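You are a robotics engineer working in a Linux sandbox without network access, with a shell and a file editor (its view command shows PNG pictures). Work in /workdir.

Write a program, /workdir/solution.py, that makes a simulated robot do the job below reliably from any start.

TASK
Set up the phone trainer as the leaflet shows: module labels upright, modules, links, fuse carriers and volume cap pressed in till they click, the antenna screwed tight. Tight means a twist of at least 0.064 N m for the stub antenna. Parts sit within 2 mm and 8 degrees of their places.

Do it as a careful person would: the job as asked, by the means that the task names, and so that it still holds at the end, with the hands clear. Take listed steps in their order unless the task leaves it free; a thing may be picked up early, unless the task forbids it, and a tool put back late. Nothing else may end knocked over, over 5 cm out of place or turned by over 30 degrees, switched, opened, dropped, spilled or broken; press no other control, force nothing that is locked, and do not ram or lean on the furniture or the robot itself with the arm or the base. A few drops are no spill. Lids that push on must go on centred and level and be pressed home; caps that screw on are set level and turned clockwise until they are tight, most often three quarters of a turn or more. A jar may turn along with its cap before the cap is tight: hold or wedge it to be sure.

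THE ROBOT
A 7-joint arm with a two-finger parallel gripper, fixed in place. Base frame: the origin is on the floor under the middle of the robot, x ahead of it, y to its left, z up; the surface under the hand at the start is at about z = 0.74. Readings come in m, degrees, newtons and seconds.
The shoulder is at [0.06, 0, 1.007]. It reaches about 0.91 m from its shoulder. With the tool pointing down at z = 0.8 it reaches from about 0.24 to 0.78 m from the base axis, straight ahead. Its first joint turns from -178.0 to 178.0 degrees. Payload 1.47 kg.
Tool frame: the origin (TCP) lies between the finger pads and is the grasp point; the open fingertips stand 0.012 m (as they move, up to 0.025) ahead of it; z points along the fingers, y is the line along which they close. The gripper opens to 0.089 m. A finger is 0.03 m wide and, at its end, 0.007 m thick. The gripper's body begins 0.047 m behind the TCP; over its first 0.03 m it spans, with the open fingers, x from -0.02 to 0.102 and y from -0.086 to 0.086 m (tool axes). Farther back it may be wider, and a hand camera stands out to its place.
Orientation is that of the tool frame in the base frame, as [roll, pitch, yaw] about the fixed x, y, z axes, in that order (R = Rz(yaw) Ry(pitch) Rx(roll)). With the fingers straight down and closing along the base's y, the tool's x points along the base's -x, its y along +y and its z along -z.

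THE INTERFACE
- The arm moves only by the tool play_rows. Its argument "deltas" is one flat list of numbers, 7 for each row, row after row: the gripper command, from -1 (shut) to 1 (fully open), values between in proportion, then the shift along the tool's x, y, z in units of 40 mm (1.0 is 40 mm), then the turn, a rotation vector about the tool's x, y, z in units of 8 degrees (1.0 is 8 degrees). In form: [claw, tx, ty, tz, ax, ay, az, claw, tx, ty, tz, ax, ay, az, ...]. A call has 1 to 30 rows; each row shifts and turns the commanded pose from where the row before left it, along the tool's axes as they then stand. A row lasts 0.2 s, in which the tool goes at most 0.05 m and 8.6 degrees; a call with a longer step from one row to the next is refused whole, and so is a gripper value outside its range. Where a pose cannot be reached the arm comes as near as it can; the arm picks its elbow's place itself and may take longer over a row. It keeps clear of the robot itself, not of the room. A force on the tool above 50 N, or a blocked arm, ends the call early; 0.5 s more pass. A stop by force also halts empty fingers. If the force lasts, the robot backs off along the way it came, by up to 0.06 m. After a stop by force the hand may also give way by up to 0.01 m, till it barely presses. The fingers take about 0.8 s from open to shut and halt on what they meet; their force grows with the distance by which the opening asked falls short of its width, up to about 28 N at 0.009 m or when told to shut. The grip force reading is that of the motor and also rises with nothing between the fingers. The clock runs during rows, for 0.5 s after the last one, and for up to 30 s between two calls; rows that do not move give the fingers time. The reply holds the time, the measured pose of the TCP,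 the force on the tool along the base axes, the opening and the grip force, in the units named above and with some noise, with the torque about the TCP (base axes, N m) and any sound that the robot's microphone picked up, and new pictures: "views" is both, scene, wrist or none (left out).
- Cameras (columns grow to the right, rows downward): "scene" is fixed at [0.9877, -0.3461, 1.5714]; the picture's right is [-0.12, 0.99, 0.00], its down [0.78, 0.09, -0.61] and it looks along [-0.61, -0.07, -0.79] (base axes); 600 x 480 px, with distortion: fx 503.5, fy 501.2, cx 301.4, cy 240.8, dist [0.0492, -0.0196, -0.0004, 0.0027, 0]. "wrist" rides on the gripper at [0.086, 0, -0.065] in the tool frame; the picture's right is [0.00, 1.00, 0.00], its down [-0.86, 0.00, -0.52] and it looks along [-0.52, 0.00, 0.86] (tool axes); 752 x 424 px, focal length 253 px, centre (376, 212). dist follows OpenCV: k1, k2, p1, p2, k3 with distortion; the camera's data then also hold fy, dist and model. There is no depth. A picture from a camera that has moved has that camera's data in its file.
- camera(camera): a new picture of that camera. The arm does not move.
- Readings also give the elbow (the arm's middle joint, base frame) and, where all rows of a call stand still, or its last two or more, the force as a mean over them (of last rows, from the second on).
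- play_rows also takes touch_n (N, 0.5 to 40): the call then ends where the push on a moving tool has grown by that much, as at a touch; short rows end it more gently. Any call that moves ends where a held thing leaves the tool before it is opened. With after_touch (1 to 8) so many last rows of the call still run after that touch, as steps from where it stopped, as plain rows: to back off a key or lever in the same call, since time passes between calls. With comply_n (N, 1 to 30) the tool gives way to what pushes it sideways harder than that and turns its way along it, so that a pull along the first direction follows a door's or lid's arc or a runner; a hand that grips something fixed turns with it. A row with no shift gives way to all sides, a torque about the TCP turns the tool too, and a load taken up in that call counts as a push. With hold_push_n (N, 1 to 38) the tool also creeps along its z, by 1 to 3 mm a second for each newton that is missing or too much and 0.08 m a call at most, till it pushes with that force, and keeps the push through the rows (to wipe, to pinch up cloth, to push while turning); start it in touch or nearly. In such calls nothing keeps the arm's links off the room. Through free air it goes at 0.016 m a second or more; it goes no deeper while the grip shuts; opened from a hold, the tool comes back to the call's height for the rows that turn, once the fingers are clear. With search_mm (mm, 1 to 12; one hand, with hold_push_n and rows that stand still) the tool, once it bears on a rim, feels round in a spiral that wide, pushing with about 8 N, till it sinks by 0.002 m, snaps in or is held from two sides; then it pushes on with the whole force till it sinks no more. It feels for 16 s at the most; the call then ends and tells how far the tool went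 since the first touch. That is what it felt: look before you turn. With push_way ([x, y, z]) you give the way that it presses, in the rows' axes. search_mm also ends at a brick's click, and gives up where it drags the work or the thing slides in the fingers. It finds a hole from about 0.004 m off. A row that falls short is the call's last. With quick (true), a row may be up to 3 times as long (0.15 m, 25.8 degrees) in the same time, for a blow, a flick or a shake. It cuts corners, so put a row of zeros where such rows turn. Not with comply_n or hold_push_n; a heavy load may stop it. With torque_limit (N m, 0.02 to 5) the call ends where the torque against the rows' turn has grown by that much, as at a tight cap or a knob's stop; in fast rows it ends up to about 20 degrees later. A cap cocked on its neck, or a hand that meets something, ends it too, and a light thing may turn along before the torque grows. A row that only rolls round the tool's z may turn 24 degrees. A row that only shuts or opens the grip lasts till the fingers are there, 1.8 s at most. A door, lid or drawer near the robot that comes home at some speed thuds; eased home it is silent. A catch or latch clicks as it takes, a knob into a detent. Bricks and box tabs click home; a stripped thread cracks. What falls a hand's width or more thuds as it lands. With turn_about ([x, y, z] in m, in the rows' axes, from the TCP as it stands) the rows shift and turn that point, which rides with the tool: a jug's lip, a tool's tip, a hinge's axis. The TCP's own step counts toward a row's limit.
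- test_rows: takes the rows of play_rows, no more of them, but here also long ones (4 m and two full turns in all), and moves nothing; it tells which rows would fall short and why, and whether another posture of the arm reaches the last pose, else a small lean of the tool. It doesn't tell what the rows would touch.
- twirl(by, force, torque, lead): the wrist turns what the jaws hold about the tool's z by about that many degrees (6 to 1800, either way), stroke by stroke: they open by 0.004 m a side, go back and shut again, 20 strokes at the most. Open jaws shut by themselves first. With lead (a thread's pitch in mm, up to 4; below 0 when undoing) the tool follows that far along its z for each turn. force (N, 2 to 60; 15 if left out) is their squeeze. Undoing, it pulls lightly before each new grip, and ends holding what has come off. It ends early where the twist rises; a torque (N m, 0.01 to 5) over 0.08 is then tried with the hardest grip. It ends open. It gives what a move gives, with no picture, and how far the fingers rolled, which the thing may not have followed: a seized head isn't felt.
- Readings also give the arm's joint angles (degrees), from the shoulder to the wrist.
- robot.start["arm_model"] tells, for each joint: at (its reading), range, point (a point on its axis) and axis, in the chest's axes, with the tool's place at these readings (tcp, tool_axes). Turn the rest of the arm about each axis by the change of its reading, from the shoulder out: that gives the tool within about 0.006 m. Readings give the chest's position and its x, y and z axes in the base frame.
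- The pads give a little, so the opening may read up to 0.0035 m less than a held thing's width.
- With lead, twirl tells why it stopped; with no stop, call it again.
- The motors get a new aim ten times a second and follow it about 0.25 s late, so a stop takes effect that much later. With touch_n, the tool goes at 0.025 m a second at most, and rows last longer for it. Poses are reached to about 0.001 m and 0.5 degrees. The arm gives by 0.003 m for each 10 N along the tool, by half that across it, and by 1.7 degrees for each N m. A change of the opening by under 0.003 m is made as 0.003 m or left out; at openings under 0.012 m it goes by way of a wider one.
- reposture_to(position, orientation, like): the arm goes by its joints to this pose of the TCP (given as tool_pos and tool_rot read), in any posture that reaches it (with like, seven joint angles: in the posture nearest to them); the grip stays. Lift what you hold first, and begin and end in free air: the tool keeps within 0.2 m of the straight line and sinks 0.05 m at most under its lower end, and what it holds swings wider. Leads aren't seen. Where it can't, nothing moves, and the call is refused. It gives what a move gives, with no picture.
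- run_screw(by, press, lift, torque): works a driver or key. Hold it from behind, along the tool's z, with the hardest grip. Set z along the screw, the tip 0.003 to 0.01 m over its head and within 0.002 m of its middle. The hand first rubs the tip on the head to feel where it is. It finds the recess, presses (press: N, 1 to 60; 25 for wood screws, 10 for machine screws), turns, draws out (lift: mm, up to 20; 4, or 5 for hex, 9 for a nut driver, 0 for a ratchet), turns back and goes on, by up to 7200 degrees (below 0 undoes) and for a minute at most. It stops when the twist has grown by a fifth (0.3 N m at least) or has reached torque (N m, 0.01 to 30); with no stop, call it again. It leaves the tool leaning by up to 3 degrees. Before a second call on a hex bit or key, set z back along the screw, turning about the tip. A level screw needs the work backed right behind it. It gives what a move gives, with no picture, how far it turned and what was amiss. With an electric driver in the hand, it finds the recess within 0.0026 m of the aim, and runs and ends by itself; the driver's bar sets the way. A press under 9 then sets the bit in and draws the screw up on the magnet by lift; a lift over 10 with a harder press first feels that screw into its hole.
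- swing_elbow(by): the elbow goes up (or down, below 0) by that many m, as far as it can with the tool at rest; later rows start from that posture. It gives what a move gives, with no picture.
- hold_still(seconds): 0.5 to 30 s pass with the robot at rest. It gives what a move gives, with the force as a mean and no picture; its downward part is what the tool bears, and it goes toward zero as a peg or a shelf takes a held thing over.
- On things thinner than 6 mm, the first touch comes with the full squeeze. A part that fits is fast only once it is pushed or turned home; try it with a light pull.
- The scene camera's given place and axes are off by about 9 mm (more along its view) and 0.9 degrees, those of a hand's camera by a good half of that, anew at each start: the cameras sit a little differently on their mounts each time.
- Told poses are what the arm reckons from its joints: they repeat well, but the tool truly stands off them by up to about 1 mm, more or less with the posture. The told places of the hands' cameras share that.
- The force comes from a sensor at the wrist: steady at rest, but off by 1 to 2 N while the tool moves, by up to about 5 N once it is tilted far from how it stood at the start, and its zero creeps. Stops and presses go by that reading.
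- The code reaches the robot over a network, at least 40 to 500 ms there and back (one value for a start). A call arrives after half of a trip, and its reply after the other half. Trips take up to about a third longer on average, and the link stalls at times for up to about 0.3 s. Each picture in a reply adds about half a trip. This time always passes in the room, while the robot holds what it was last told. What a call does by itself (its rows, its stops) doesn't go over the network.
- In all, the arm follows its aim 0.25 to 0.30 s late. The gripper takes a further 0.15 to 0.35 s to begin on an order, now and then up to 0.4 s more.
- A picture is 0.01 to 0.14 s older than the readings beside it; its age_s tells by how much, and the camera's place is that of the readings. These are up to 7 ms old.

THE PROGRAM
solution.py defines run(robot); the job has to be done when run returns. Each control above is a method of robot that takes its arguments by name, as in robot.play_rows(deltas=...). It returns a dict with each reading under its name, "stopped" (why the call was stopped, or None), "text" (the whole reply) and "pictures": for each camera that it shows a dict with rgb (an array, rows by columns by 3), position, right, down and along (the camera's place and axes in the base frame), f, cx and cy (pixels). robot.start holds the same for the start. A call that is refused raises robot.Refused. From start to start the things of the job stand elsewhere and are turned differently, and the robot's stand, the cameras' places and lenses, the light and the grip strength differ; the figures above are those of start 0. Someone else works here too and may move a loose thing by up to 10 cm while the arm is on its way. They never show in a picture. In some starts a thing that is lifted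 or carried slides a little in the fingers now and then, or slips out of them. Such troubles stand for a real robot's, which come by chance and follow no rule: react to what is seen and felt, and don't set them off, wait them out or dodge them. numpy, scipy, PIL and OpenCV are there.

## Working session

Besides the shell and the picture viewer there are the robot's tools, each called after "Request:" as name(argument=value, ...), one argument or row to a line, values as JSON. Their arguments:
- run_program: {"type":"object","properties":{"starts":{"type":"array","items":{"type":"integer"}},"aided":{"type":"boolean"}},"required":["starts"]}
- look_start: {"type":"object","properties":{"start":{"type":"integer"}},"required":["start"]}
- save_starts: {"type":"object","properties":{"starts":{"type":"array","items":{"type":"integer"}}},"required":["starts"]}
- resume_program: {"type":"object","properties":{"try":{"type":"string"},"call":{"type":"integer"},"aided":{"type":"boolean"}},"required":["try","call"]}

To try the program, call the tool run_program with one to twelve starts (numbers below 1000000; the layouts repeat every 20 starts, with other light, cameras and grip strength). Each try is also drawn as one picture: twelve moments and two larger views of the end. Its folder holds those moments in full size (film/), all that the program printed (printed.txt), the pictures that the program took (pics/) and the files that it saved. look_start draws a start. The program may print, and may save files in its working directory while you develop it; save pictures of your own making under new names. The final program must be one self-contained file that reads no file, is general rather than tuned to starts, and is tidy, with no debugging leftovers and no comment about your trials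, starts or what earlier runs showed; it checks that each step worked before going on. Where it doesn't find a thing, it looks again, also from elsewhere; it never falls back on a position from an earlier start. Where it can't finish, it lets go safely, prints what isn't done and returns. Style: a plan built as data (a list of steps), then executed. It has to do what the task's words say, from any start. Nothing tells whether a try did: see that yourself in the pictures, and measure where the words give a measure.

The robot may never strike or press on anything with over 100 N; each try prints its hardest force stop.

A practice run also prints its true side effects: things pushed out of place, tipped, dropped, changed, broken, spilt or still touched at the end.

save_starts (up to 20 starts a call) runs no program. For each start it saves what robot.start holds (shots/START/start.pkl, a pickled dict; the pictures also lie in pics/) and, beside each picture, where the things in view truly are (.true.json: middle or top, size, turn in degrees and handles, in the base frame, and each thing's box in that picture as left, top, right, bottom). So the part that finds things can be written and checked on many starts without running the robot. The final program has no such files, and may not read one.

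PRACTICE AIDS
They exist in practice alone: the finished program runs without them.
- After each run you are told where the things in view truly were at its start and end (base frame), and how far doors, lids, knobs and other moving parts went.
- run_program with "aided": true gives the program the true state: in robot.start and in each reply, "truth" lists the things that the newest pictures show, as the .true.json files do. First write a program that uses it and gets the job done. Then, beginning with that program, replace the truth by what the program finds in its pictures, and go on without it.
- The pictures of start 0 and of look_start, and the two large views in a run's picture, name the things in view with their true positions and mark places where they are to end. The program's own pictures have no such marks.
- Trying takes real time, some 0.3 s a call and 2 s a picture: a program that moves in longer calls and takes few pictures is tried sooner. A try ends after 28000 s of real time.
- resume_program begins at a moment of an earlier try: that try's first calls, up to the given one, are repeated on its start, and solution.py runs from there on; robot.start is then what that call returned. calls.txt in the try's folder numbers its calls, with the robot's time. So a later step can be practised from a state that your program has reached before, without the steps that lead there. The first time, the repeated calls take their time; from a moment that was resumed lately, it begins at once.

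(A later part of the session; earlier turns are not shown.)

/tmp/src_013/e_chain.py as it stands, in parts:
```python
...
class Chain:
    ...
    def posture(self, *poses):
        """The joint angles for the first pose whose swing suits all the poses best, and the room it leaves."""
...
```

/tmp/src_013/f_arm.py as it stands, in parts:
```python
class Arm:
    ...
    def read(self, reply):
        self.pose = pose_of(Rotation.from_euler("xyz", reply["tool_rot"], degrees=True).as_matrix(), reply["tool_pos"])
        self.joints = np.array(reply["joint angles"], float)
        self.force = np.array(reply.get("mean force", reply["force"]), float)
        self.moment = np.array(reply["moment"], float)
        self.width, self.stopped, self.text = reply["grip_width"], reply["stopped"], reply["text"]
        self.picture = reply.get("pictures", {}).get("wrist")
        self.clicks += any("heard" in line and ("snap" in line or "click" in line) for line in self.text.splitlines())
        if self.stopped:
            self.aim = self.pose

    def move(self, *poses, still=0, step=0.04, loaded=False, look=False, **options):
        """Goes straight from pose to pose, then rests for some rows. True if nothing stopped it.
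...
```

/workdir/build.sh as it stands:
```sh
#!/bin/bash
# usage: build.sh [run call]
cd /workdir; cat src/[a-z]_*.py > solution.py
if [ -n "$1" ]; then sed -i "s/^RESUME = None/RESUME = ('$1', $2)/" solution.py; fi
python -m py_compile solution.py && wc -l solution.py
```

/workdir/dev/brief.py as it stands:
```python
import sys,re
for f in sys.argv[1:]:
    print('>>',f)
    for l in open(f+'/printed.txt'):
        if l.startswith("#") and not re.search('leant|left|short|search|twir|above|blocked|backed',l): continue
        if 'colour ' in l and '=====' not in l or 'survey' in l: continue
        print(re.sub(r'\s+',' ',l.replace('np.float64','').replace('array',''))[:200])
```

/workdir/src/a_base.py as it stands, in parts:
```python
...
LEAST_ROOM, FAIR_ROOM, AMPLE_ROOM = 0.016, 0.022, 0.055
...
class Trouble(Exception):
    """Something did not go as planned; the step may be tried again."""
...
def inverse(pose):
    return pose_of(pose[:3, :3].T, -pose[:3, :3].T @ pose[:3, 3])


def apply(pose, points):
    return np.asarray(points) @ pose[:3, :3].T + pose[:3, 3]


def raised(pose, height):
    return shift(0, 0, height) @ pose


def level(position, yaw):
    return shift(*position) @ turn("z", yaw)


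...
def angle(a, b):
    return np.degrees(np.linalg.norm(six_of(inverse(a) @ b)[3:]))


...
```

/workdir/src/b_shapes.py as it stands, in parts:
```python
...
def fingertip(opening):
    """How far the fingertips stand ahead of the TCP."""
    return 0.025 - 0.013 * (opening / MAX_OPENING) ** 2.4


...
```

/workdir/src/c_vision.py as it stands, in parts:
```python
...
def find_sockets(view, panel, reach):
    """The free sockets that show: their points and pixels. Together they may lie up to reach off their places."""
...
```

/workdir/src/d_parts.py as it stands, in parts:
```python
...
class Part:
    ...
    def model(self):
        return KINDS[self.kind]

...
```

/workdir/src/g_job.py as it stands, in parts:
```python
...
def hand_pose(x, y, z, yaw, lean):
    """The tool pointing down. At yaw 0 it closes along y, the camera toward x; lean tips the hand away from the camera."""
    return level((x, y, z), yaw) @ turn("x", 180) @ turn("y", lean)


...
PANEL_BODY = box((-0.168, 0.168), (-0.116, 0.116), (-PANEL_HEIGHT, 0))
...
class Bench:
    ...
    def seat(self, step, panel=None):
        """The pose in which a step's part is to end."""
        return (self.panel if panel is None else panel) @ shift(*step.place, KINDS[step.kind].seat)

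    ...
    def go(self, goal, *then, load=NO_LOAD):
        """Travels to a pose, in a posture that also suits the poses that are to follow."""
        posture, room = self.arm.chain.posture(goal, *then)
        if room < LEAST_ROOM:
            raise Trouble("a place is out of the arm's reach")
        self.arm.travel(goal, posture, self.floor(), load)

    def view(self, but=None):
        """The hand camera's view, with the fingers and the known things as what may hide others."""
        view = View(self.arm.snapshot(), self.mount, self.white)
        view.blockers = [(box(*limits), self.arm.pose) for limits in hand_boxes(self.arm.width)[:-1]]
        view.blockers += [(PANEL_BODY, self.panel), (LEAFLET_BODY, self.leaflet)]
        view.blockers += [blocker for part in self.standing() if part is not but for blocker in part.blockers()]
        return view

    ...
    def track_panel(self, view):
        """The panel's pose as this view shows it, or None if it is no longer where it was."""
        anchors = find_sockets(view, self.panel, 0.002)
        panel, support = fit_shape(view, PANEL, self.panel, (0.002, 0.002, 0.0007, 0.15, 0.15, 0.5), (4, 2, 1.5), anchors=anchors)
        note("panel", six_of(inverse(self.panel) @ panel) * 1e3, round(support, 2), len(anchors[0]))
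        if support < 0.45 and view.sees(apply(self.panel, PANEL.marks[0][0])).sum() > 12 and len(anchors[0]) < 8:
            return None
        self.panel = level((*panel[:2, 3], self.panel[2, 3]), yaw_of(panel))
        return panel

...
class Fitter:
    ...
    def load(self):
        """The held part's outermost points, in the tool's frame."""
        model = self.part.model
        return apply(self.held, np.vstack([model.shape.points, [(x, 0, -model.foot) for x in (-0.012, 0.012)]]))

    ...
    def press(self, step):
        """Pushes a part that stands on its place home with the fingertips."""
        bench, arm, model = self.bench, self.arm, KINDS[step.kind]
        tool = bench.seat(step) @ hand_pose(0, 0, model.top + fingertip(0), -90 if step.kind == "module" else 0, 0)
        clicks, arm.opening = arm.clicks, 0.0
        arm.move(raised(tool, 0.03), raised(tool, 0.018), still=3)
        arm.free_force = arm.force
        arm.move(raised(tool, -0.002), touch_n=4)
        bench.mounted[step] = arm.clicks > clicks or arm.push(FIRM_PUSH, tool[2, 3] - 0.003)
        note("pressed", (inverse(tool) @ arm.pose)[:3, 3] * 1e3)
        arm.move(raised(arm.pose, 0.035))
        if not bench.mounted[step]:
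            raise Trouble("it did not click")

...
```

```bash
cd /workdir; python - <<'E'
p='src/g_job.py'; s=open(p).read()
s=s.replace('''        tool = bench.seat(step) @ hand_pose(0, 0, model.top + fingertip(0), -90 if step.kind == "module" else 0, 0)
        clicks, arm.opening = arm.clicks, 0.0
        arm.move(raised(tool, 0.03), raised(tool, 0.018), still=3)
''','''        tools = [bench.seat(step) @ hand_pose(0, 0, model.top + fingertip(0), yaw, 0) for yaw in (0, 90, 180, 270)]
        tool = max(tools, key=lambda tool: min(arm.chain.posture(tool)[1], AMPLE_ROOM) - 0.0002 * angle(tool, arm.pose))
        bench.go(raised(tool, 0.03), tool)
        clicks, arm.opening = arm.clicks, 0.0
        arm.move(raised(tool, 0.018), still=4)
''')
s=s.replace('''        anchors = find_sockets(view, self.panel, 0.002)
''','''        view.blockers = [blocker for blocker in view.blockers if blocker[0] is not PANEL_BODY]
        anchors = find_sockets(view, self.panel, 0.002)
''')
open(p,'w').write(s)
p='src/f_arm.py'; s=open(p).read()
s=s.replace('''            if self.stopped:
                return False
        return True
''','''            if "out of reach" in self.text:
                raise Trouble("the arm falls short of a pose")
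            if self.stopped:
                return False
        return True
''')
open(p,'w').write(s)
E
grep -l "out of reach" runs/01[2-4]*/printed.txt; ./build.sh; python dev/brief.py runs/014_start6 | grep -v "sight\|around\|gripped\|panel\|held" | cut -c1-110 | paste -sd' ' | sed 's/ \. /|/g; s/=====/\n/g' | cut -c1-330
```

```text
runs/014_start5/printed.txt
1357 solution.py
>> runs/014_start6 |calibrated [-3.28 -4.85 8.59 8.53 9.34 5.13] [ 421.96 -495.69 774.95] 44.450231278715606 0.0357354266404001 |
 14 (2, 'module', 'orange', (-0.126, 0.062))  |inserted [-0.37 -0.63 7.68 -3.41 -3.7 1.85]  |home module False [-0.07 -0.36 5.98 -6.88 3.29 3.54]  |pressed [-1.38 -0.71 0.35]  |
 43 (2, 'module', 'green', (-0.042, 0.062))  |inserted [ 0.14 -0.41 10.45 -2.85 -4.98 -0.2 ]  #57 play t130 [-44.3 51.5 36.4] F [ 0.2 -0.1 7.3] w 0.036 J [-58 23 -2 118 5 29 -16] search_mm the tool went s |searched [ -0.14 -0.26 5.67 -11.48 5.46 -35.19]  |home module False [ -0.14 -0.26 5.67 -11.48 5.46 -35.19]  |pressed [-1.81 
 70 (2, 'module', 'red', (0.042, 0.062))  |inserted [ 0.45 -0.45 10.79 2.51 4.05 6.03]  |home module False [-0.19 -0.19 5.13 -2.73 5.5 3.39]  |pressed [-0.56 0.35 -0.45]  |
 99 (2, 'module', 'blue', (0.126, 0.062))  |inserted [ 0.15 -0.56 9.57 2.41 4.27 -2.66]  |home module False [ 0.13 -0.5 5.28 -2.82 2.5 -2.68]  |pressed [-1.46 0.19 0.55]  |
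 130 (3, 'module', 'teal', (-0.126, 0.0))  |inserted [-0.29 -0.28 5.99 -4.29 4.89 4.07]  |home module True [ 0.22 -0.03 0.9 -7.77 -0.16 1.95]  |
 148 (3, 'module', 'yellow', (-0.042, 0.0))  |inserted [-0.16 -0.63 10.27 3.81 3.79 -7.09]  #162 play t329 [-44.3 -7.1 38.8] F [-0.8 -1.7 7.3] w 0.036 J [-44 29 -13 115 41 14 -46] search_mm the tool wen |searched [ 0.14 -0.24 5.99 -15.41 10.16 7.33]  |home module False [ 0.14 -0.24 5.99 -15.41 10.16 7.33]  |pressed [-1.18 -0.22 
 176 (3, 'module', 'purple', (0.042, 0.0))  |inserted [-0.04 -0.29 10.34 -1.23 -0.13 1.88]  |home module False [ 0.2 -0.02 5.04 -6.47 1.61 1.87]  |pressed [-1.72 0.1 0.75]  |
 207 (3, 'module', 'white', (0.126, 0.0))  |inserted [-0.43 -0.6 11.19 2.61 7.93 4.89]  |home module False [-0.28 -0.2 5.94 -4.32 4.82 1.36]  |pressed [-1.3 -0.54 1.55]  |
 239 (4, 'link', 'black', (-0.084, 0.062))  |inserted [-0.75 0.07 2.21 -5.45 4.61 0.89]  |home link False [-0.52 -0. 1.42 1.52 6.4 -0.88]  |pressed [0.22 0.09 0.65]  |
 269 (4, 'link', 'black', (0.0, 0.062))  |inserted [ 0.24 -0.31 1.85 -1.5 0.53 -1.58]  |home link True [ 0.24 -0.37 0.55 -8.49 0.45 -1.54]  |
 286 (4, 'link', 'black', (0.084, 0.062))  |inserted [-0.18 0. 1.66 0.42 1.64 -6.34]  |home link False [ 0.24 0.19 1.76 -3.07 1.56 -8.08]  |pressed [-0.19 0.4 0.65]  |
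 313 (4, 'link', 'black', (-0.084, 0.0))  |inserted [-0.13 -0.9 1.7 9.47 0.02 -0.35]  |home link False [-0.13 -0.26 1.5 0.87 1.8 -0.04]  |pressed [-0.15 -0.35 0.65]  |
 341 (4, 'link', 'black', (0.0, 0.0))  |inserted [-0.04 -0.44 1.9 0.29 2.7 -7.42]  |home link True [-0.43 -0.85 0.4 -1.44 -0.8 -7.41]  |
 358 (4, 'link', 'black', (0.084, 0.0))  |inserted [ 0.23 -0.47 1.89 0.22 -1.68 2.15]  |home link False [ 0.14 -0.33 1.79 0.22 -3.42 2.16]  |pressed [-0.22 -0.21 0.65]  |
 387 (5, 'link', 'red', (-0.076, -0.064))  |inserted [-0.5 -0.12 2.03 3.38 5.65 1.6 ]  |home link False [-0.44 -0.08 2.03 -0.1 3.87 -0.13]  |pressed [ 0.22 -0.75 0.85]  |
 416 (5, 'link', 'red', (0.074, -0.064))  |inserted [-0.62 -0.24 1.21 -1.27 -2.63 0.6 ]  |home link False [-0.2 -0.2 1.11 -4.76 -2.6 0.64]  |pressed [ 0.92 -1.14 0.75]  |
 446 (6, 'fuse carrier', 'grey', (-0.126, -0.064))  |inserted [-1.1 -0.67 6.32 -1.84 1.22 -2.52]  |home fuse carrier False [ -1.07 -0.32 3.24 -10.32 6.42 -2.09]  |pressed [ 0.32 -0.78 0.95]  |
 475 (6, 'fuse carrier', 'grey', (0.024, -0.064))  |inserted [-0.95 0.26 8.95 -5.31 4.07 -1.5 ]  |home fuse carrier False [-1.09 0.4 3.35 -5.32 4.06 1.99]  |pressed [ 0.09 -2.25 0.85]  |
 508 (7, 'volume cap', 'black', (0.13, -0.064))  |inserted [ 0.27 -0.04 1.02 -1.35 2.66 0.68]  |home volume cap False [ 0.12 0.42 0.83 -4.84 2.65 0.68]  |pressed [ 0.69 -0.94 3.05]  |
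 537 (7, 'antenna', 'black', (0.146, 0.096))  |recover None 0.0112  |recover None 0.0112  |recover None 0.0112  |recover None 0.0112  |recover None 0.0112  |recover None 0.0112  TROUBLE the black antenna could not be fitted 
```

```bash
cd /workdir; cat > dev/truth.py <<'E'
exec(open('/workdir/dev/load.py').read())
def last_truth(folder,upto=None):
    L=pickle.load(open(folder+'/log.pkl','rb')); T=[(n,r['truth']) for n,(_,_,r,p) in enumerate(L,1) if r.get('truth') and p and (upto is None or n<=upto)]
    return T[-1]
if __name__=='__main__':
    n,t=last_truth(sys.argv[1],int(sys.argv[2]) if len(sys.argv)>2 else None)
    things=t['things'] if isinstance(t,dict) else t
    p=[x for x in things if 'panel' in x['name']][0]; P=level(p['centre'],p['yaw']); print(n,p)
    for x in things: print(x['name'],apply(inverse(P),x['centre'])*1e3,x.get('yaw'),x.get('tilt'),x.get('foot_top_z'),{k:v for k,v in x.items() if k not in('name','centre','yaw','tilt','foot_top_z','box','size','boxes')})
E
python dev/truth.py runs/014_start6
```

```text
591 {'name': 'phone trainer panel', 'centre': [0.422, -0.495, 0.764], 'size': [0.336, 0.232, 0.041], 'yaw': 44.0, 'tilt': 0, 'foot_top_z': [0.744, 0.785]}
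phone trainer panel [0. 0. 0.] 44.0 0 [0.744, 0.785] {}
orange charger module [-126.24   60.74   17.  ] 44.0 0 [0.763, 0.798] {}
green battery module [-42.09  61.5   17.  ] 44.0 0 [0.763, 0.798] {}
red power module [41.36 61.54 17.  ] 44.0 0 [0.763, 0.798] {}
blue processor module [125.5  62.3  17. ] 44.0 0 [0.763, 0.798] {}
teal display module [-125.15   -1.48   17.  ] 44.0 0 [0.763, 0.798] {}
yellow audio module [-41.7   -1.44  17.  ] 44.0 0 [0.763, 0.798] {}
purple memory module [41.73  0.02 16.  ] 44.0 0 [0.763, 0.798] {}
white radio module [125.87   0.78  17.  ] 44.0 0 [0.763, 0.798] {}
black bridging link [-0.37 61.52 16.  ] 45.0 0 [0.763, 0.796] {}
black bridging link [84.15  0.76 16.  ] 44.0 0 [0.763, 0.796] {}
black bridging link [83.78 62.28 16.  ] 45.0 0 [0.763, 0.796] {}
black bridging link [ 0.  0. 16.] 45.0 0 [0.763, 0.796] {}
black bridging link [-84.51  60.76  16.  ] 46.0 0 [0.763, 0.796] {}
black bridging link [-84.15  -0.76  16.  ] 44.0 0 [0.763, 0.796] {}
red bridging link [ 74.66 -63.76  16.  ] 44.0 0 [0.763, 0.796] {}
```

```bash
cd /workdir; python dev/truth.py runs/014_start6 546 | tail -8;  python dev/truth.py runs/014_start6 541 | tail -8
```

```text
white radio module [125.87   0.78  17.  ] 44.0 0 [0.763, 0.798] {}
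black bridging link [-0.37 61.52 16.  ] 45.0 0 [0.763, 0.796] {}
black bridging link [84.15  0.76 16.  ] 44.0 0 [0.763, 0.796] {}
black bridging link [83.78 62.28 16.  ] 45.0 0 [0.763, 0.796] {}
black bridging link [ 0.  0. 16.] 45.0 0 [0.763, 0.796] {}
black bridging link [-84.51  60.76  16.  ] 46.0 0 [0.763, 0.796] {}
black bridging link [-84.15  -0.76  16.  ] 44.0 0 [0.763, 0.796] {}
red bridging link [ 74.66 -63.76  16.  ] 44.0 0 [0.763, 0.796] {}
white radio module [125.87   0.78  17.  ] 44.0 0 [0.763, 0.798] {}
black bridging link [-0.37 61.52 16.  ] 45.0 0 [0.763, 0.796] {}
black bridging link [84.15  0.76 16.  ] 44.0 0 [0.763, 0.796] {}
black bridging link [83.78 62.28 16.  ] 45.0 0 [0.763, 0.796] {}
black bridging link [ 0.  0. 16.] 45.0 0 [0.763, 0.796] {}
black bridging link [-84.51  60.76  16.  ] 46.0 0 [0.763, 0.796] {}
black bridging link [-84.15  -0.76  16.  ] 44.0 0 [0.763, 0.796] {}
red bridging link [ 74.66 -63.76  16.  ] 44.0 0 [0.763, 0.796] {}
```

Request:
run_program(
  starts=[5,7,8,9,10,11],
  aided=true,
)

```text
start 5: the program ran to its end; ended at 1079 s after 595 calls; force stops 1, the hardest at 50 N; side effects: none; picture: runs/015_start5/film.png
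truly, at the start (base frame, m): phone trainer panel middle [0.414, -0.484, 0.764], turned 45.0 degrees; orange charger module middle [0.214, -0.67, 0.762], turned 45.0 degrees; green battery module middle [0.067, -0.704, 0.762], turned 45.0 degrees; red power module middle [0.226, -0.771, 0.762], turned 45.0 degrees; blue processor module middle [0.158, -0.613, 0.762], turned 45.0 degrees; teal display module middle [0.169, -0.715, 0.762], turned 45.0 degrees; yellow audio module middle [0.271, -0.726, 0.762], turned 45.0 degrees; purple memory module middle [0.112, -0.658, 0.762], turned 45.0 degrees; white radio module middle [0.124, -0.76, 0.762], turned 45.0 degrees; black bridging link middle [0.486, -0.25, 0.761], turned 45.0 degrees; black bridging link middle [0.571, -0.165, 0.761], turned 45.0 degrees; black bridging link middle [0.572, -0.251, 0.761], turned 45.0 degrees; black bridging link middle [0.614, -0.209, 0.761], turned 45.0 degrees; black bridging link middle [0.573, -0.337, 0.761], turned 45.0 degrees; black bridging link middle [0.66, -0.339, 0.761], turned 45.0 degrees; red bridging link middle [0.528, -0.207, 0.761], turned 45.0 degrees
truly, at the end (base frame, m): phone trainer panel middle [0.414, -0.484, 0.764], turned 45.0 degrees; orange charger module middle [0.281, -0.529, 0.78], turned 45.0 degrees; green battery module middle [0.34, -0.47, 0.781], turned 45.0 degrees; red power module middle [0.4, -0.41, 0.781], turned 45.0 degrees; blue processor module middle [0.459, -0.351, 0.781], turned 45.0 degrees; teal display module middle [0.325, -0.573, 0.781], turned 45.0 degrees; yellow audio module middle [0.384, -0.513, 0.781], turned 45.0 degrees; purple memory module middle [0.444, -0.454, 0.781], turned 45.0 degrees; white radio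 module middle [0.503, -0.395, 0.781], turned 45.0 degrees; black bridging link middle [0.37, -0.44, 0.78], turned 46.0 degrees; black bridging link middle [0.473, -0.424, 0.78], turned 45.0 degrees; black bridging link middle [0.429, -0.38, 0.78], turned 45.0 degrees; black bridging link middle [0.414, -0.484, 0.78], turned 45.0 degrees; black bridging link middle [0.311, -0.499, 0.78], turned 45.0 degrees; black bridging link middle [0.354, -0.543, 0.78], turned 45.0 degrees; red bridging link middle [0.405, -0.583, 0.78], turned 45.0 degrees
   1  52 -73] touch_n wrist
   . around (array([-0.18, -0.31,  0.04]), np.float64(0.7037121809319503)) [ 0.61 -0.69  0.23]
#579 play t954 [277.   -8.2  26. ] F [0.2 0.5 0.5] w 0.0112 J [-27  41  -1  86   1  52 -73] wrist
   . gripped [-0.08  0.07  0.    0.97 -1.69  0.04] [276.31  -8.61 -29.02] [-1.15  0.66 54.73]
#580 play t956 [276.5  -7.9  83.3] F [0.2 0.2 0.4] w 0.0112 J [-27  36  -1  84   1  59 -73]
#581 play t957 [276.6  -8.8  93.7] F [0.1 0.2 0.3] w 0.0112 J [-27  36  -1  83   1  60 -73]
#582 repo t958 [146.2  96.3  93.9] F [0.4 0.4 0.2] w 0.0112 J [-35  12  -4 119   2  48 -84]
#583 play t959 [146.5  96.6  94. ] F [0.2 0.4 0.2] w 0.0112 J [-35  12  -4 119   1  48 -84] wrist
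   . held [0.02 0.08 0.11] 0.6 or [ -0.66   0.3   -2.05  -1.53 -54.89   0.38] 0.63 0.0112
   . panel [-0.1   0.53  1.04 -0.79  1.4   0.25] 0.98 2
#584 play t961 [146.2  97.9  70.2] F [0.3 0.4 0.4] w 0.0112 J [-35  14  -4 121   2  44 -85] touch_n wrist
   . held [-0.01  0.2  -1.26] 0.64 or [  0.75   0.12  -0.15   0.85 -26.3    0.22] 0.66 0.0112
   . panel [ 0.06  0.15  0.92 -0.47  1.54 -0.17] 0.97 2
#585 play t963 [145.9  95.7  66.9] F [ 0.6 -0.3  0.9] w 0.0112 J [-38  15  -1 120   2  44 -85] touch_n TOUCH
   . inserted [-0.35 -1.44  7.37 -0.93 -5.44 -0.08]
#586 play t981 [144.1  99.1  62.6] F [0.3 0.1 4.1] w 0.0112 J [-37  14  -2 122   1  42 -83] search_mm the tool went since the first touch: [-0.0042, 0.0002, 0.0005]
#587 twir t1022 [145.2  96.4  61.2] F [0.4 0.7 0.5] w 0.0168 J [ -4  19 -37 121  18  44  85] fingers rolled: 720.0 strokes: 5
   . twirled [ 1.59 -0.1   2.35]
#588 twir t1069 [145.5  96.2  60.5] F [0.4 0.5 0.6] w 0.018 J [-10  18 -30 121  15  44  50] fingers rolled: 537.0 strokes: 6 stopped: the twist at the wrist rose to the torque asked for
   . twirled [1.66 0.59 1.65]
#589 play t1070 [145.5  96.2  60.5] F [0.4 0.5 0.6] w 0.0112 J [-10  18 -30 121  15  44  50]
#590 play t1072 [145.5  96.2  60.5] F [0.4 0.6 0.6] w 0.0112 J [-10  18 -30 121  15  44  50]
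#591 play t1073 [145.5  96.2  60.4] F [0.2 0.6 0.5] w 0.0112 J [-10  18 -30 121  15  44  51]
   . twist [ 0.01 -0.01  0.15] -101.00000000000001
#592 play t1075 [145.5  96.2  60.4] F [0.3 0.6 0.5] w 0.0248 J [-10  18 -30 121  15  44  51]
#593 play t1076 [145.5  96.5 110.7] F [0.4 0.3 0.5] w 0.0248 J [ -9  12 -32 118  10  51  54]
#594 repo t1078 [ -0.1  40.5 160.3] F [0.6 0.1 1.4] w 0.0248 J [-55   9   0 116   4  40 -13]
#595 play t1079 [ -0.2  40.5 160.4] F [0.5 0.3 1.2] w 0.0248 J [-55   9   0 116   4  40 -13] wrist

start 7: the program ran to its end; ended at 1244 s after 599 calls; force stops 1, the hardest at 50 N; side effects: none; picture: runs/015_start7/film.png
truly, at the start (base frame, m): phone trainer panel middle [0.419, -0.492, 0.764], turned 45.0 degrees; orange charger module middle [0.221, -0.679, 0.762], turned 45.0 degrees; green battery module middle [0.074, -0.714, 0.762], turned 45.0 degrees; red power module middle [0.233, -0.78, 0.762], turned 45.0 degrees; blue processor module middle [0.164, -0.623, 0.762], turned 45.0 degrees; teal display module middle [0.176, -0.724, 0.762], turned 45.0 degrees; yellow audio module middle [0.278, -0.735, 0.762], turned 45.0 degrees; purple memory module middle [0.119, -0.668, 0.762], turned 45.0 degrees; white radio module middle [0.131, -0.77, 0.762], turned 45.0 degrees; black bridging link middle [0.489, -0.256, 0.761], turned 45.0 degrees; black bridging link middle [0.573, -0.171, 0.761], turned 45.0 degrees; black bridging link middle [0.575, -0.257, 0.761], turned 45.0 degrees; black bridging link middle [0.618, -0.214, 0.761], turned 45.0 degrees; black bridging link middle [0.578, -0.343, 0.761], turned 45.0 degrees; black bridging link middle [0.664, -0.344, 0.761], turned 45.0 degrees; red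 bridging link middle [0.531, -0.214, 0.761], turned 45.0 degrees
truly, at the end (base frame, m): phone trainer panel middle [0.419, -0.492, 0.764], turned 45.0 degrees; orange charger module middle [0.287, -0.538, 0.781], turned 45.0 degrees; green battery module middle [0.346, -0.478, 0.781], turned 45.0 degrees; red power module middle [0.404, -0.418, 0.781], turned 45.0 degrees; blue processor module middle [0.463, -0.358, 0.781], turned 45.0 degrees; teal display module middle [0.331, -0.581, 0.78], turned 45.0 degrees; yellow audio module middle [0.39, -0.521, 0.781], turned 45.0 degrees; purple memory module middle [0.449, -0.462, 0.78], turned 45.0 degrees; white radio module middle [0.508, -0.402, 0.781], turned 45.0 degrees; black bridging link middle [0.375, -0.448, 0.78], turned 45.0 degrees; black bridging link middle [0.478, -0.432, 0.78], turned 46.0 degrees; black bridging link middle [0.434, -0.388, 0.78], turned 45.0 degrees; black bridging link middle [0.419, -0.492, 0.78], turned 45.0 degrees; black bridging link middle [0.316, -0.508, 0.78], turned 45.0 degrees; black bridging link middle [0.36, -0.552, 0.78], turned 46.0 degrees; red bridging link middle [0.517, -0.484, 0.78], turned 46.0 degrees
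ist
   . sight black antenna [-0.02  0.12  0.06] 0.77
#583 play t1142 [276.7 -15.3  26.1] F [-0.6  1.   0.1] w 0.0252 J [-28  43   0  84   0  54 -74] touch_n wrist
   . around (array([ 0.11, -0.04,  0.05]), np.float64(0.735679911769844)) [0.   0.34 0.17]
#584 play t1144 [276.7 -15.3  26.3] F [-0.5  0.9 -0.1] w 0.0112 J [-28  43   0  84   0  54 -74] wrist
   . gripped [ 0.04  0.16  0.   -0.97  1.02 -0.03] [277.22  -8.79 -28.92] [-0.05 -0.46 54.89]
#585 play t1146 [276.3 -14.9  82.6] F [-0.7  0.7 -1.3] w 0.0112 J [-28  38   0  81   0  60 -74]
#586 play t1147 [276.5 -14.7  93.5] F [-0.5  0.6 -0.7] w 0.0112 J [-28  38   0  81   0  62 -74]
#587 repo t1150 [144.   87.8  94.1] F [-0.4  0.7 -0.5] w 0.0112 J [-37  14  -2 117   1  49 -85]
#588 play t1151 [144.   87.8  94.1] F [-0.6  0.7 -0.5] w 0.0112 J [-37  14  -2 117   1  49 -85] wrist
   . held [-0.03 -0.01 -0.07] 0.74 or [ 0.04 -0.01  0.23  0.73  7.79 -0.02] 0.74 0.0112
   . panel [-0.03  0.34 -0.14  0.99 -0.98 -0.41] 0.99 1
#589 play t1154 [145.3  88.5  69. ] F [-0.5  0.6 -0.4] w 0.0112 J [-37  16  -2 118   1  46 -85] touch_n wrist
   . held [-0.06  0.06 -0.3 ] 0.75 or [ 0.15  0.07  0.23  0.28  9.01 -0.02] 0.74 0.0112
   . panel [ 0.12 -0.07 -0.34  1.09 -1.15 -0.12] 1.0 1
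#590 play t1156 [144.5  88.1  62.5] F [-0.6  0.9  0.5] w 0.0112 J [-37  17  -2 118   2  45 -86] touch_n TOUCH
   . inserted [ 0.56 -0.08  4.75  0.68 -5.93  0.52]
#591 twir t1196 [143.5  88.5  60.7] F [-0.4  0.9 -0.4] w 0.0168 J [ -7  20 -34 119  17  45  84] fingers rolled: 720.0 strokes: 5
   . twirled [ 0.12 -1.26  2.9 ]
#592 twir t1232 [143.3  88.   59.4] F [-0.6  0.3 -0. ] w 0.0176 J [-17  18 -24 119  13  44  29] fingers rolled: 332.0 strokes: 5 stopped: the twist at the wrist rose to the torque asked for
   . twirled [ 0.5  -1.36  1.61]
#593 play t1234 [143.3  88.   59.4] F [-0.7  0.4 -0. ] w 0.0112 J [-17  18 -24 119  13  44  29]
#594 play t1236 [143.3  88.   59.4] F [-0.7  0.3 -0. ] w 0.0112 J [-17  18 -24 119  13  44  29]
#595 play t1238 [143.4  88.1  59.4] F [-0.6  0.5  0.1] w 0.0112 J [-16  18 -24 119  13  44  31]
   . twist [-0.06  0.06  0.1 ] -79.5
#596 play t1239 [143.3  88.   59.4] F [-0.4  0.4  0.1] w 0.0248 J [-16  18 -24 119  13  44  31]
#597 play t1241 [143.4  88.8 109.4] F [-1.   0.8  0. ] w 0.0248 J [-15  13 -26 117   9  51  34]
#598 repo t1243 [ -0.4  30.9 160.8] F [-0.7  0.8 -0.2] w 0.0248 J [-55  11   0 114   4  41 -14]
#599 play t1244 [ -0.1  31.1 160.6] F [-0.6  0.9 -0.3] w 0.0248 J [-55  11   0 114   4  41 -13] wrist

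start 8: the program ran to its end; ended at 994 s after 547 calls; force stops 0; side effects: none; picture: runs/015_start8/film.png
truly, at the start (base frame, m): phone trainer panel middle [0.415, -0.498, 0.764], turned 45.0 degrees; orange charger module middle [0.215, -0.682, 0.762], turned 45.0 degrees; green battery module middle [0.067, -0.715, 0.762], turned 45.0 degrees; red power module middle [0.225, -0.784, 0.762], turned 45.0 degrees; blue processor module middle [0.158, -0.625, 0.762], turned 45.0 degrees; teal display module middle [0.169, -0.727, 0.762], turned 45.0 degrees; yellow audio module middle [0.271, -0.739, 0.762], turned 45.0 degrees; purple memory module middle [0.113, -0.67, 0.762], turned 45.0 degrees; white radio module middle [0.124, -0.772, 0.762], turned 45.0 degrees; black bridging link middle [0.489, -0.264, 0.761], turned 45.0 degrees; black bridging link middle [0.574, -0.18, 0.761], turned 45.0 degrees; black bridging link middle [0.575, -0.266, 0.761], turned 45.0 degrees; black bridging link middle [0.618, -0.224, 0.761], turned 45.0 degrees; black bridging link middle [0.576, -0.352, 0.761], turned 45.0 degrees; black bridging link middle [0.662, -0.354, 0.761], turned 45.0 degrees; red bridging link middle [0.532, -0.222, 0.761], turned 45.0 degrees
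truly, at the end (base frame, m): phone trainer panel middle [0.415, -0.498, 0.764], turned 45.0 degrees; orange charger module middle [0.282, -0.542, 0.781], turned 45.0 degrees; green battery module middle [0.342, -0.483, 0.781], turned 45.0 degrees; red power module middle [0.402, -0.424, 0.781], turned 45.0 degrees; blue processor module middle [0.461, -0.365, 0.78], turned 45.0 degrees; teal display module middle [0.326, -0.586, 0.781], turned 45.0 degrees; yellow audio module middle [0.386, -0.527, 0.781], turned 45.0 degrees; purple memory module middle [0.445, -0.468, 0.78], turned 45.0 degrees; white radio module middle [0.505, -0.409, 0.781], turned 45.0 degrees; black bridging link middle [0.475, -0.439, 0.78], turned 45.0 degrees; black bridging link middle [0.415, -0.498, 0.78], turned 45.0 degrees; black bridging link middle [0.372, -0.454, 0.78], turned 45.0 degrees; black bridging link middle [0.355, -0.557, 0.78], turned 44.0 degrees; black bridging link middle [0.312, -0.513, 0.78], turned 45.0 degrees; black bridging link middle [0.431, -0.395, 0.78], turned 45.0 degrees; red bridging link middle [0.513, -0.491, 0.78], turned 45.0 degrees
29  40   0  81   0  58 -73] wrist
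   . sight black antenna [0.35 0.1  0.06] 0.78
#531 play t887 [267.7 -20.8  25.8] F [0.6 1.2 0.2] w 0.0251 J [-29  43   0  83   0  54 -73] touch_n wrist
   . around (array([ 0.06,  0.22, -0.  ]), np.float64(0.7410776102401282)) [-0.37 -0.56  0.33]
#532 play t889 [267.7 -20.8  26. ] F [0.5 1.2 0.2] w 0.0112 J [-29  43   0  83   0  54 -73] wrist
   . gripped [-0.05  0.24 -0.   -4.88  0.87  0.1 ] [276.15  -7.99 -29.05] [ 0.48  0.11 54.78]
#533 play t891 [267.6 -21.   83.1] F [ 0.3  1.  -0.7] w 0.0112 J [-29  39   0  80   0  61 -73]
#534 play t892 [267.4 -20.6  92.7] F [ 0.5  0.9 -0.2] w 0.0112 J [-29  38   0  80   0  62 -73]
#535 repo t894 [137.6  83.6  94.6] F [0.6 1.  0. ] w 0.0112 J [-38  15  -2 116   1  50 -85]
#536 play t894 [137.9  83.4  94.3] F [ 0.6  1.  -0.2] w 0.0112 J [-38  15  -2 116   1  50 -85] wrist
   . held [-0.12 -0.08 -0.54] 0.67 or [-0.05 -0.14 -0.22 -0.39  6.79  0.06] 0.68 0.0112
   . panel [-0.12  0.4   0.44 -0.91 -0.99  1.28] 0.99 0
#537 play t897 [138.1  84.8  69.1] F [ 0.6  1.  -0.1] w 0.0112 J [-38  17  -2 117   1  46 -85] touch_n wrist
   . held [-0.05 -0.12  0.26] 0.63 or [ -1.9   -0.28  -2.69  -0.85 -35.51  -0.28] 0.67 0.0112
   . panel [-0.31  0.08  0.49 -0.7  -0.58 -0.23] 1.0 0
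#538 play t899 [137.2  84.5  61.7] F [0.7 1.  0.5] w 0.0112 J [-38  18  -2 117   2  46 -86] touch_n TOUCH
   . inserted [ 0.04  0.16  3.56  3.6  -4.74  0.83]
#539 twir t940 [137.7  84.3  58.8] F [0.6 1.1 0.1] w 0.0182 J [-10  21 -32 117  17  47  84] fingers rolled: 720.0 strokes: 5
   . twirled [-0.22  0.36  1.16]
#540 twir t984 [138.   84.6  57.8] F [0.7 0.9 0.1] w 0.0182 J [-18  20 -23 117  11  46  28] fingers rolled: 333.0 strokes: 6 stopped: the twist at the wrist rose to the torque asked for
   . twirled [-0.11  0.37  0.16]
#541 play t985 [138.1  84.6  57.7] F [0.6 0.8 0.1] w 0.0116 J [-18  20 -23 117  11  46  28]
#542 play t987 [138.1  84.6  57.7] F [0.7 0.7 0.2] w 0.0116 J [-18  20 -23 117  11  46  28]
#543 play t988 [138.1  84.6  57.7] F [0.4 0.8 0.2] w 0.0116 J [-18  20 -23 117  11  46  30]
   . twist [ 0.01 -0.02  0.11] -77.99999999999999
#544 play t990 [138.1  84.6  57.7] F [0.6 0.8 0.2] w 0.0261 J [-18  20 -23 117  11  46  30]
#545 play t991 [138.8  84.6 108. ] F [0.7 0.7 0.1] w 0.0261 J [-17  15 -24 114   8  53  32]
#546 repo t993 [ -7.6  29.8 160.4] F [ 0.7  0.8 -0.1] w 0.0261 J [-55  11   0 113   4  41 -13]
#547 play t994 [ -8.   29.9 160.5] F [ 0.9  0.9 -0.1] w 0.0261 J [-55  11  -1 113   4  41 -13] wrist

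start 9: the program ran to its end; ended at 1051 s after 579 calls; force stops 1, the hardest at 50 N; side effects: none; picture: runs/015_start9/film.png
truly, at the start (base frame, m): phone trainer panel middle [0.414, -0.484, 0.764], turned 45.0 degrees; orange charger module middle [0.214, -0.67, 0.762], turned 45.0 degrees; green battery module middle [0.067, -0.704, 0.762], turned 45.0 degrees; red power module middle [0.226, -0.771, 0.762], turned 45.0 degrees; blue processor module middle [0.158, -0.613, 0.762], turned 45.0 degrees; teal display module middle [0.169, -0.715, 0.762], turned 45.0 degrees; yellow audio module middle [0.271, -0.726, 0.762], turned 45.0 degrees; purple memory module middle [0.112, -0.658, 0.762], turned 45.0 degrees; white radio module middle [0.124, -0.76, 0.762], turned 45.0 degrees; black bridging link middle [0.486, -0.25, 0.761], turned 45.0 degrees; black bridging link middle [0.571, -0.165, 0.761], turned 45.0 degrees; black bridging link middle [0.572, -0.251, 0.761], turned 45.0 degrees; black bridging link middle [0.614, -0.209, 0.761], turned 45.0 degrees; black bridging link middle [0.573, -0.337, 0.761], turned 45.0 degrees; black bridging link middle [0.66, -0.339, 0.761], turned 45.0 degrees; red bridging link middle [0.528, -0.207, 0.761], turned 45.0 degrees
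truly, at the end (base frame, m): phone trainer panel middle [0.414, -0.484, 0.764], turned 45.0 degrees; orange charger module middle [0.281, -0.529, 0.781], turned 45.0 degrees; green battery module middle [0.34, -0.47, 0.781], turned 45.0 degrees; red power module middle [0.4, -0.411, 0.781], turned 45.0 degrees; blue processor module middle [0.459, -0.351, 0.78], turned 45.0 degrees; teal display module middle [0.325, -0.573, 0.78], turned 45.0 degrees; yellow audio module middle [0.384, -0.514, 0.78], turned 45.0 degrees; purple memory module middle [0.444, -0.454, 0.78], turned 45.0 degrees; white radio module middle [0.503, -0.395, 0.781], turned 45.0 degrees; black bridging link middle [0.473, -0.425, 0.78], turned 45.0 degrees; black bridging link middle [0.414, -0.484, 0.78], turned 45.0 degrees; black bridging link middle [0.37, -0.44, 0.78], turned 45.0 degrees; black bridging link middle [0.354, -0.544, 0.78], turned 45.0 degrees; black bridging link middle [0.311, -0.5, 0.78], turned 44.0 degrees; black bridging link middle [0.429, -0.381, 0.78], turned 44.0 degrees; red bridging link middle [0.511, -0.477, 0.78], turned 45.0 degrees

   . sight black antenna [-0.19 -0.44 -0.  ] 0.86
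#563 play t954 [274.8  -9.5  25.3] F [-0.5 -0.1  0. ] w 0.0258 J [-27  42  -1  86   1  53 -74] touch_n wrist
   . around (array([-0.29, -0.08, -0.04]), np.float64(0.8267147591148766)) [-0.28  0.29  0.22]
#564 play t956 [274.9  -9.9  25.7] F [-0.3  0.   0. ] w 0.0112 J [-27  42  -2  85   1  54 -73] wrist
   . gripped [-0.06  0.06 -0.    4.58  1.1  -0.11] [276.01  -8.72 -29.11] [ 0.15 -0.33 55.13]
#565 play t957 [275.2  -9.5  83.5] F [-0.6  0.4 -0.4] w 0.0112 J [-27  37  -1  82   1  61 -73]
#566 play t958 [275.1  -9.   92.7] F [-0.6  0.2 -0.3] w 0.0112 J [-27  37  -1  82   1  62 -73]
#567 repo t960 [144.5  96.   93.6] F [-0.4  0.2 -0.2] w 0.0112 J [-35  12  -4 119   2  48 -85]
#568 play t960 [144.7  95.7  93.4] F [-0.3  0.2 -0.2] w 0.0112 J [-35  12  -4 119   2  48 -85] wrist
   . held [-0.1  -0.17 -0.23] 0.74 or [ -1.23  -0.05  -2.68   0.75 -46.     0.12] 0.76 0.0112
   . panel [-0.49  0.54  0.59 -0.22 -0.19 -0.05] 0.99 2
#569 play t963 [145.   96.9  69.6] F [-0.5  0.2 -0.3] w 0.0112 J [-38  15  -1 120   1  45 -84] touch_n wrist
   . held [-0.02 -0.08 -0.19] 0.78 or [-0.12 -0.07 -0.5   1.33 -6.58  0.02] 0.79 0.0112
   . panel [ 0.07 -0.02  0.57 -0.22 -0.12  0.23] 0.99 2
#570 play t965 [144.   96.   61.8] F [-0.5  0.2  0.6] w 0.0112 J [-38  16  -1 121   1  44 -84] touch_n TOUCH
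   . inserted [-0.23 -0.36  3.82 -0.95 -0.2  -0.33]
#571 twir t1005 [145.   95.7  61.5] F [-0.3  0.  -0.1] w 0.0177 J [ -5  20 -36 120  17  46  85] fingers rolled: 720.0 strokes: 5
   . twirled [ 0.64 -0.73  4.09]
#572 twir t1040 [143.8  95.5  60.8] F [-0.4 -0.1 -0.2] w 0.0177 J [-14  18 -26 120  12  45  29] fingers rolled: 332.0 strokes: 5 stopped: the twist at the wrist rose to the torque asked for
   . twirled [ 0.2  -0.81  3.4 ]
#573 play t1042 [143.8  95.5  60.7] F [-0.4 -0.1 -0.2] w 0.0112 J [-14  18 -26 120  12  45  29]
#574 play t1044 [143.8  95.5  60.7] F [-0.4 -0.1 -0.2] w 0.0112 J [-14  18 -26 120  12  45  29]
#575 play t1045 [143.8  95.5  60.7] F [-0.4  0.1 -0.2] w 0.0112 J [-14  18 -26 120  12  45  31]
   . twist [-0.04  0.01  0.1 ] -79.3
#576 play t1047 [143.8  95.5  60.7] F [-0.4  0.1 -0.2] w 0.0248 J [-14  18 -26 120  12  45  31]
#577 play t1048 [144.1  95.9 110.5] F [-0.3  0.1  0. ] w 0.0248 J [-13  12 -28 117   9  52  34]
#578 repo t1050 [ -2.1  41.2 159.1] F [-0.6  0.4  0.2] w 0.0248 J [-54   9  -1 116   4  40 -13]
#579 play t1051 [ -1.1  40.8 159.5] F [-0.3  0.3  0. ] w 0.0248 J [-54   9  -2 116   4  40 -13] wrist

start 10: the program ran to its end; ended at 427 s after 204 calls; force stops 0; side effects: none; picture: runs/015_start10/film.png
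truly, at the start (base frame, m): phone trainer panel middle [0.414, -0.484, 0.764], turned 45.0 degrees; orange charger module middle [0.214, -0.67, 0.762], turned 45.0 degrees; green battery module middle [0.067, -0.704, 0.762], turned 45.0 degrees; red power module middle [0.226, -0.771, 0.762], turned 45.0 degrees; blue processor module middle [0.158, -0.613, 0.762], turned 45.0 degrees; teal display module middle [0.169, -0.715, 0.762], turned 45.0 degrees; yellow audio module middle [0.271, -0.726, 0.762], turned 45.0 degrees; purple memory module middle [0.112, -0.658, 0.762], turned 45.0 degrees; white radio module middle [0.124, -0.76, 0.762], turned 45.0 degrees; black bridging link middle [0.486, -0.25, 0.761], turned 45.0 degrees; black bridging link middle [0.571, -0.165, 0.761], turned 45.0 degrees; black bridging link middle [0.572, -0.251, 0.761], turned 45.0 degrees; black bridging link middle [0.614, -0.209, 0.761], turned 45.0 degrees; black bridging link middle [0.573, -0.337, 0.761], turned 45.0 degrees; black bridging link middle [0.66, -0.339, 0.761], turned 45.0 degrees; red bridging link middle [0.528, -0.207, 0.761], turned 45.0 degrees
truly, at the end (base frame, m): phone trainer panel middle [0.414, -0.485, 0.764], turned 45.0 degrees; orange charger module middle [0.281, -0.53, 0.781], turned 45.0 degrees; green battery module middle [0.34, -0.47, 0.781], turned 45.0 degrees; red power module middle [0.226, -0.771, 0.762], turned 45.0 degrees; blue processor module middle [0.158, -0.613, 0.762], turned 45.0 degrees; teal display module middle [0.169, -0.715, 0.762], turned 45.0 degrees; yellow audio module middle [0.271, -0.726, 0.762], turned 45.0 degrees; purple memory module middle [0.112, -0.658, 0.762], turned 45.0 degrees; white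 radio module middle [0.124, -0.76, 0.762], turned 45.0 degrees; black bridging link middle [0.486, -0.25, 0.761], turned 45.0 degrees; black bridging link middle [0.571, -0.165, 0.761], turned 45.0 degrees; black bridging link middle [0.572, -0.251, 0.761], turned 45.0 degrees; black bridging link middle [0.614, -0.209, 0.761], turned 45.0 degrees; black bridging link middle [0.573, -0.337, 0.761], turned 45.0 degrees; black bridging link middle [0.66, -0.339, 0.761], turned 45.0 degrees; red bridging link middle [0.528, -0.207, 0.761], turned 45.0 degrees
7.52 -70.75] 0.96; red link [277.1  115.88] 0.96; white modu [-336.21  -70.27] 0.95; teal modu [-335.81    9.49] 0.95; black link [276.27  53.73] 0.93; black link [276.37 -70.43] 0.93; black link [216.58  -8.06] 0.93; blue modu [-271.98   89.76] 0.92; black link [336.6   54.02] 0.92; purple modu [-335.83   89.58] 0.90; black volu [336.58 -69.99] 0.89; black link [216.29 115.73] 0.85; yellow modu [-271.83  -69.96] 0.84; black link [336.91 116.02] 0.83; grey fuse [216.11  53.93] 0.96; grey fuse [337.23  -8.34] 0.96; white modu [-400.17    9.69] 0.80; black ante [277.07  -8.45] 0.70;
#197 repo t418 [-218.4  -20.   130.8] F [0.2 0.1 0.2] w 0.0 J [-74  31  -1  92  21  36 -44]
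#198 play t419 [-219.6  -20.   130.7] F [0.1 0.  0.2] w 0.0 J [-74  32  -1  92  21  36 -44] wrist
   . survey red link [217.52 -70.75] 0.96; red link [277.1  115.88] 0.96; white modu [-336.21  -70.27] 0.95; teal modu [-335.81    9.49] 0.95; black link [276.27  53.73] 0.93; black link [276.37 -70.43] 0.93; black link [216.58  -8.06] 0.93; blue modu [-271.98   89.76] 0.92; black link [336.6   54.02] 0.92; purple modu [-335.83   89.58] 0.90; black volu [336.58 -69.99] 0.89; black link [216.29 115.73] 0.85; yellow modu [-271.83  -69.96] 0.84; black link [336.91 116.02] 0.83; grey fuse [216.11  53.93] 0.96; grey fuse [337.23  -8.34] 0.96; white modu [-400.17    9.69] 0.80; black ante [277.07  -8.45] 0.70;
#199 repo t422 [-420.2  141.6  130.7] F [ 0.1 -0.1  0. ] w 0.0 J [-97  36  -1  81  21  52 -64]
#200 play t424 [-419.9  140.1  130.4] F [-0.   0.1 -0. ] w 0.0 J [-97  36  -1  81  21  52 -64] wrist
   . survey red link [217.52 -70.75] 0.96; red link [277.1  115.88] 0.96; teal modu [-335.82    9.34] 0.95; white modu [-336.21  -70.27] 0.95; black link [276.27  53.73] 0.93; black link [276.37 -70.43] 0.93; black link [216.58  -8.06] 0.93; blue modu [-271.98   89.76] 0.92; black link [336.6   54.02] 0.92; purple modu [-335.83   89.58] 0.90; black volu [336.58 -69.99] 0.89; black link [216.29 115.73] 0.85; yellow modu [-271.83  -69.96] 0.84; black link [336.91 116.02] 0.83; grey fuse [216.11  53.93] 0.96; grey fuse [337.23  -8.34] 0.96; white modu [-400.17    9.69] 0.80; black ante [277.07  -8.45] 0.70;
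red module: it is not to be found within reach
   . recover None 0.0
#201 play t426 [-419.9  140.1  130.4] F [-0.1  0.1 -0. ] w 0.0 J [-97  36  -1  81  21  52 -64]
#202 play t427 [-419.9  140.1  130.4] F [-0.   0.1 -0. ] w 0.0 J [-97  36  -1  81  21  52 -64]
TROUBLE the red module could not be fitted

start 11: the program ran to its end; ended at 972 s after 563 calls; force stops 1, the hardest at 50 N; side effects: none; picture: runs/015_start11/film.png
truly, at the start (base frame, m): phone trainer panel middle [0.414, -0.484, 0.764], turned 45.0 degrees; orange charger module middle [0.214, -0.67, 0.762], turned 45.0 degrees; green battery module middle [0.067, -0.704, 0.762], turned 45.0 degrees; red power module middle [0.226, -0.771, 0.762], turned 45.0 degrees; blue processor module middle [0.158, -0.613, 0.762], turned 45.0 degrees; teal display module middle [0.169, -0.715, 0.762], turned 45.0 degrees; yellow audio module middle [0.271, -0.726, 0.762], turned 45.0 degrees; purple memory module middle [0.112, -0.658, 0.762], turned 45.0 degrees; white radio module middle [0.124, -0.76, 0.762], turned 45.0 degrees; black bridging link middle [0.486, -0.25, 0.761], turned 45.0 degrees; black bridging link middle [0.571, -0.165, 0.761], turned 45.0 degrees; black bridging link middle [0.572, -0.251, 0.761], turned 45.0 degrees; black bridging link middle [0.614, -0.209, 0.761], turned 45.0 degrees; black bridging link middle [0.573, -0.337, 0.761], turned 45.0 degrees; black bridging link middle [0.66, -0.339, 0.761], turned 45.0 degrees; red bridging link middle [0.528, -0.207, 0.761], turned 45.0 degrees
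truly, at the end (base frame, m): phone trainer panel middle [0.414, -0.484, 0.764], turned 45.0 degrees; orange charger module middle [0.281, -0.529, 0.781], turned 45.0 degrees; green battery module middle [0.341, -0.47, 0.781], turned 45.0 degrees; red power module middle [0.4, -0.411, 0.781], turned 45.0 degrees; blue processor module middle [0.459, -0.351, 0.781], turned 45.0 degrees; teal display module middle [0.325, -0.573, 0.781], turned 45.0 degrees; yellow audio module middle [0.384, -0.514, 0.781], turned 45.0 degrees; purple memory module middle [0.444, -0.454, 0.78], turned 45.0 degrees; white radio module middle [0.503, -0.395, 0.78], turned 45.0 degrees; black bridging link middle [0.37, -0.44, 0.78], turned 45.0 degrees; black bridging link middle [0.473, -0.425, 0.78], turned 44.0 degrees; black bridging link middle [0.43, -0.381, 0.78], turned 45.0 degrees; black bridging link middle [0.414, -0.484, 0.78], turned 44.0 degrees; black bridging link middle [0.311, -0.5, 0.78], turned 45.0 degrees; black bridging link middle [0.354, -0.544, 0.78], turned 46.0 degrees; red bridging link middle [0.405, -0.583, 0.78], turned 45.0 degrees
 1  57 -73] wrist
   . sight black antenna [0.29 0.12 0.06] 0.76
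#547 play t875 [275.9  -8.5  25.8] F [-0.8  0.5  0.4] w 0.0259 J [-27  41  -1  86   1  53 -74] touch_n wrist
   . around (array([ 0.32, -0.39, -0.04]), np.float64(0.728507272473064)) [-0.64 -0.49  0.42]
#548 play t876 [275.9  -8.5  25.8] F [-0.6  0.6  0.4] w 0.0111 J [-27  41  -1  86   1  53 -74] wrist
   . gripped [-0.17  0.11  0.01 -6.91 -2.14 -0.05] [276.76  -8.54 -29.03] [ 0.51  0.77 54.52]
#549 play t878 [276.1  -9.3  83.7] F [-0.1  0.   0.2] w 0.0111 J [-27  37  -1  83   1  60 -74]
#550 play t879 [275.8  -9.   93.5] F [-0.2  0.6  0.2] w 0.0111 J [-27  36  -1  82   1  62 -74]
#551 repo t880 [145.2  96.4  94.3] F [-0.2  0.5  0.2] w 0.0111 J [-35  13  -4 118   2  50 -85]
#552 play t881 [145.5  96.   94.4] F [-0.2  0.5  0.3] w 0.0111 J [-35  13  -4 118   2  50 -85] wrist
   . held [-0.13  0.18 -0.37] 0.72 or [ -1.07   0.34  -2.62  -2.3  -45.85  -0.44] 0.72 0.0111
   . panel [ 0.02 -0.    0.63 -0.83 -0.19  0.81] 0.98 2
#553 play t884 [144.7  95.6  68.6] F [-0.4  0.1  0.1] w 0.0111 J [-38  15  -1 120   1  46 -85] touch_n wrist
   . held [-0.05  0.34 -0.62] 0.72 or [ -1.33   0.49  -3.11  -3.97 -45.12  -0.48] 0.74 0.0111
   . panel [ 0.06  0.14  0.41 -0.67 -0.25 -0.19] 0.99 2
#554 play t885 [145.4  95.7  61.7] F [-0.2  0.1  1. ] w 0.0111 J [-38  16  -1 120   0  44 -84] touch_n TOUCH
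   . inserted [-0.22 -0.56  3.88 -2.49  5.48 -0.62]
#555 twir t926 [145.1  95.6  59.7] F [-0.   0.5  0.2] w 0.0181 J [ -6  20 -35 119  17  46  84] fingers rolled: 720.0 strokes: 5
   . twirled [-0.94  1.12  2.27]
#556 twir t962 [145.6  95.   58.7] F [-0.8  0.3  0.1] w 0.017 J [-14  18 -26 119  11  45  34] fingers rolled: 331.0 strokes: 5 stopped: the twist at the wrist rose to the torque asked for
   . twirled [-1.35 -0.24  1.27]
#557 play t964 [145.6  95.   58.7] F [-0.7  0.3  0. ] w 0.0111 J [-14  18 -26 119  11  45  34]
#558 play t966 [145.6  95.   58.7] F [-0.7  0.4  0. ] w 0.0111 J [-14  18 -26 119  11  45  34]
#559 play t967 [145.6  95.   58.7] F [-0.8  0.5 -0. ] w 0.0111 J [-14  18 -26 119  12  45  35]
   . twist [-0.01  0.    0.1 ] -82.6
#560 play t969 [145.6  95.   58.7] F [-0.7  0.4 -0.1] w 0.0252 J [-14  18 -26 119  12  45  36]
#561 play t970 [145.5  95.8 108.2] F [0.1 0.2 0.1] w 0.0252 J [-13  13 -28 117   8  52  38]
#562 repo t971 [  0.5  40.4 160.5] F [0.3 0.3 1. ] w 0.0252 J [-55   9   0 116   4  40 -13]
#563 play t972 [  0.4  40.2 160. ] F [0.5 0.2 0.8] w 0.0252 J [-55   9   0 116   4  40 -13] wrist
```

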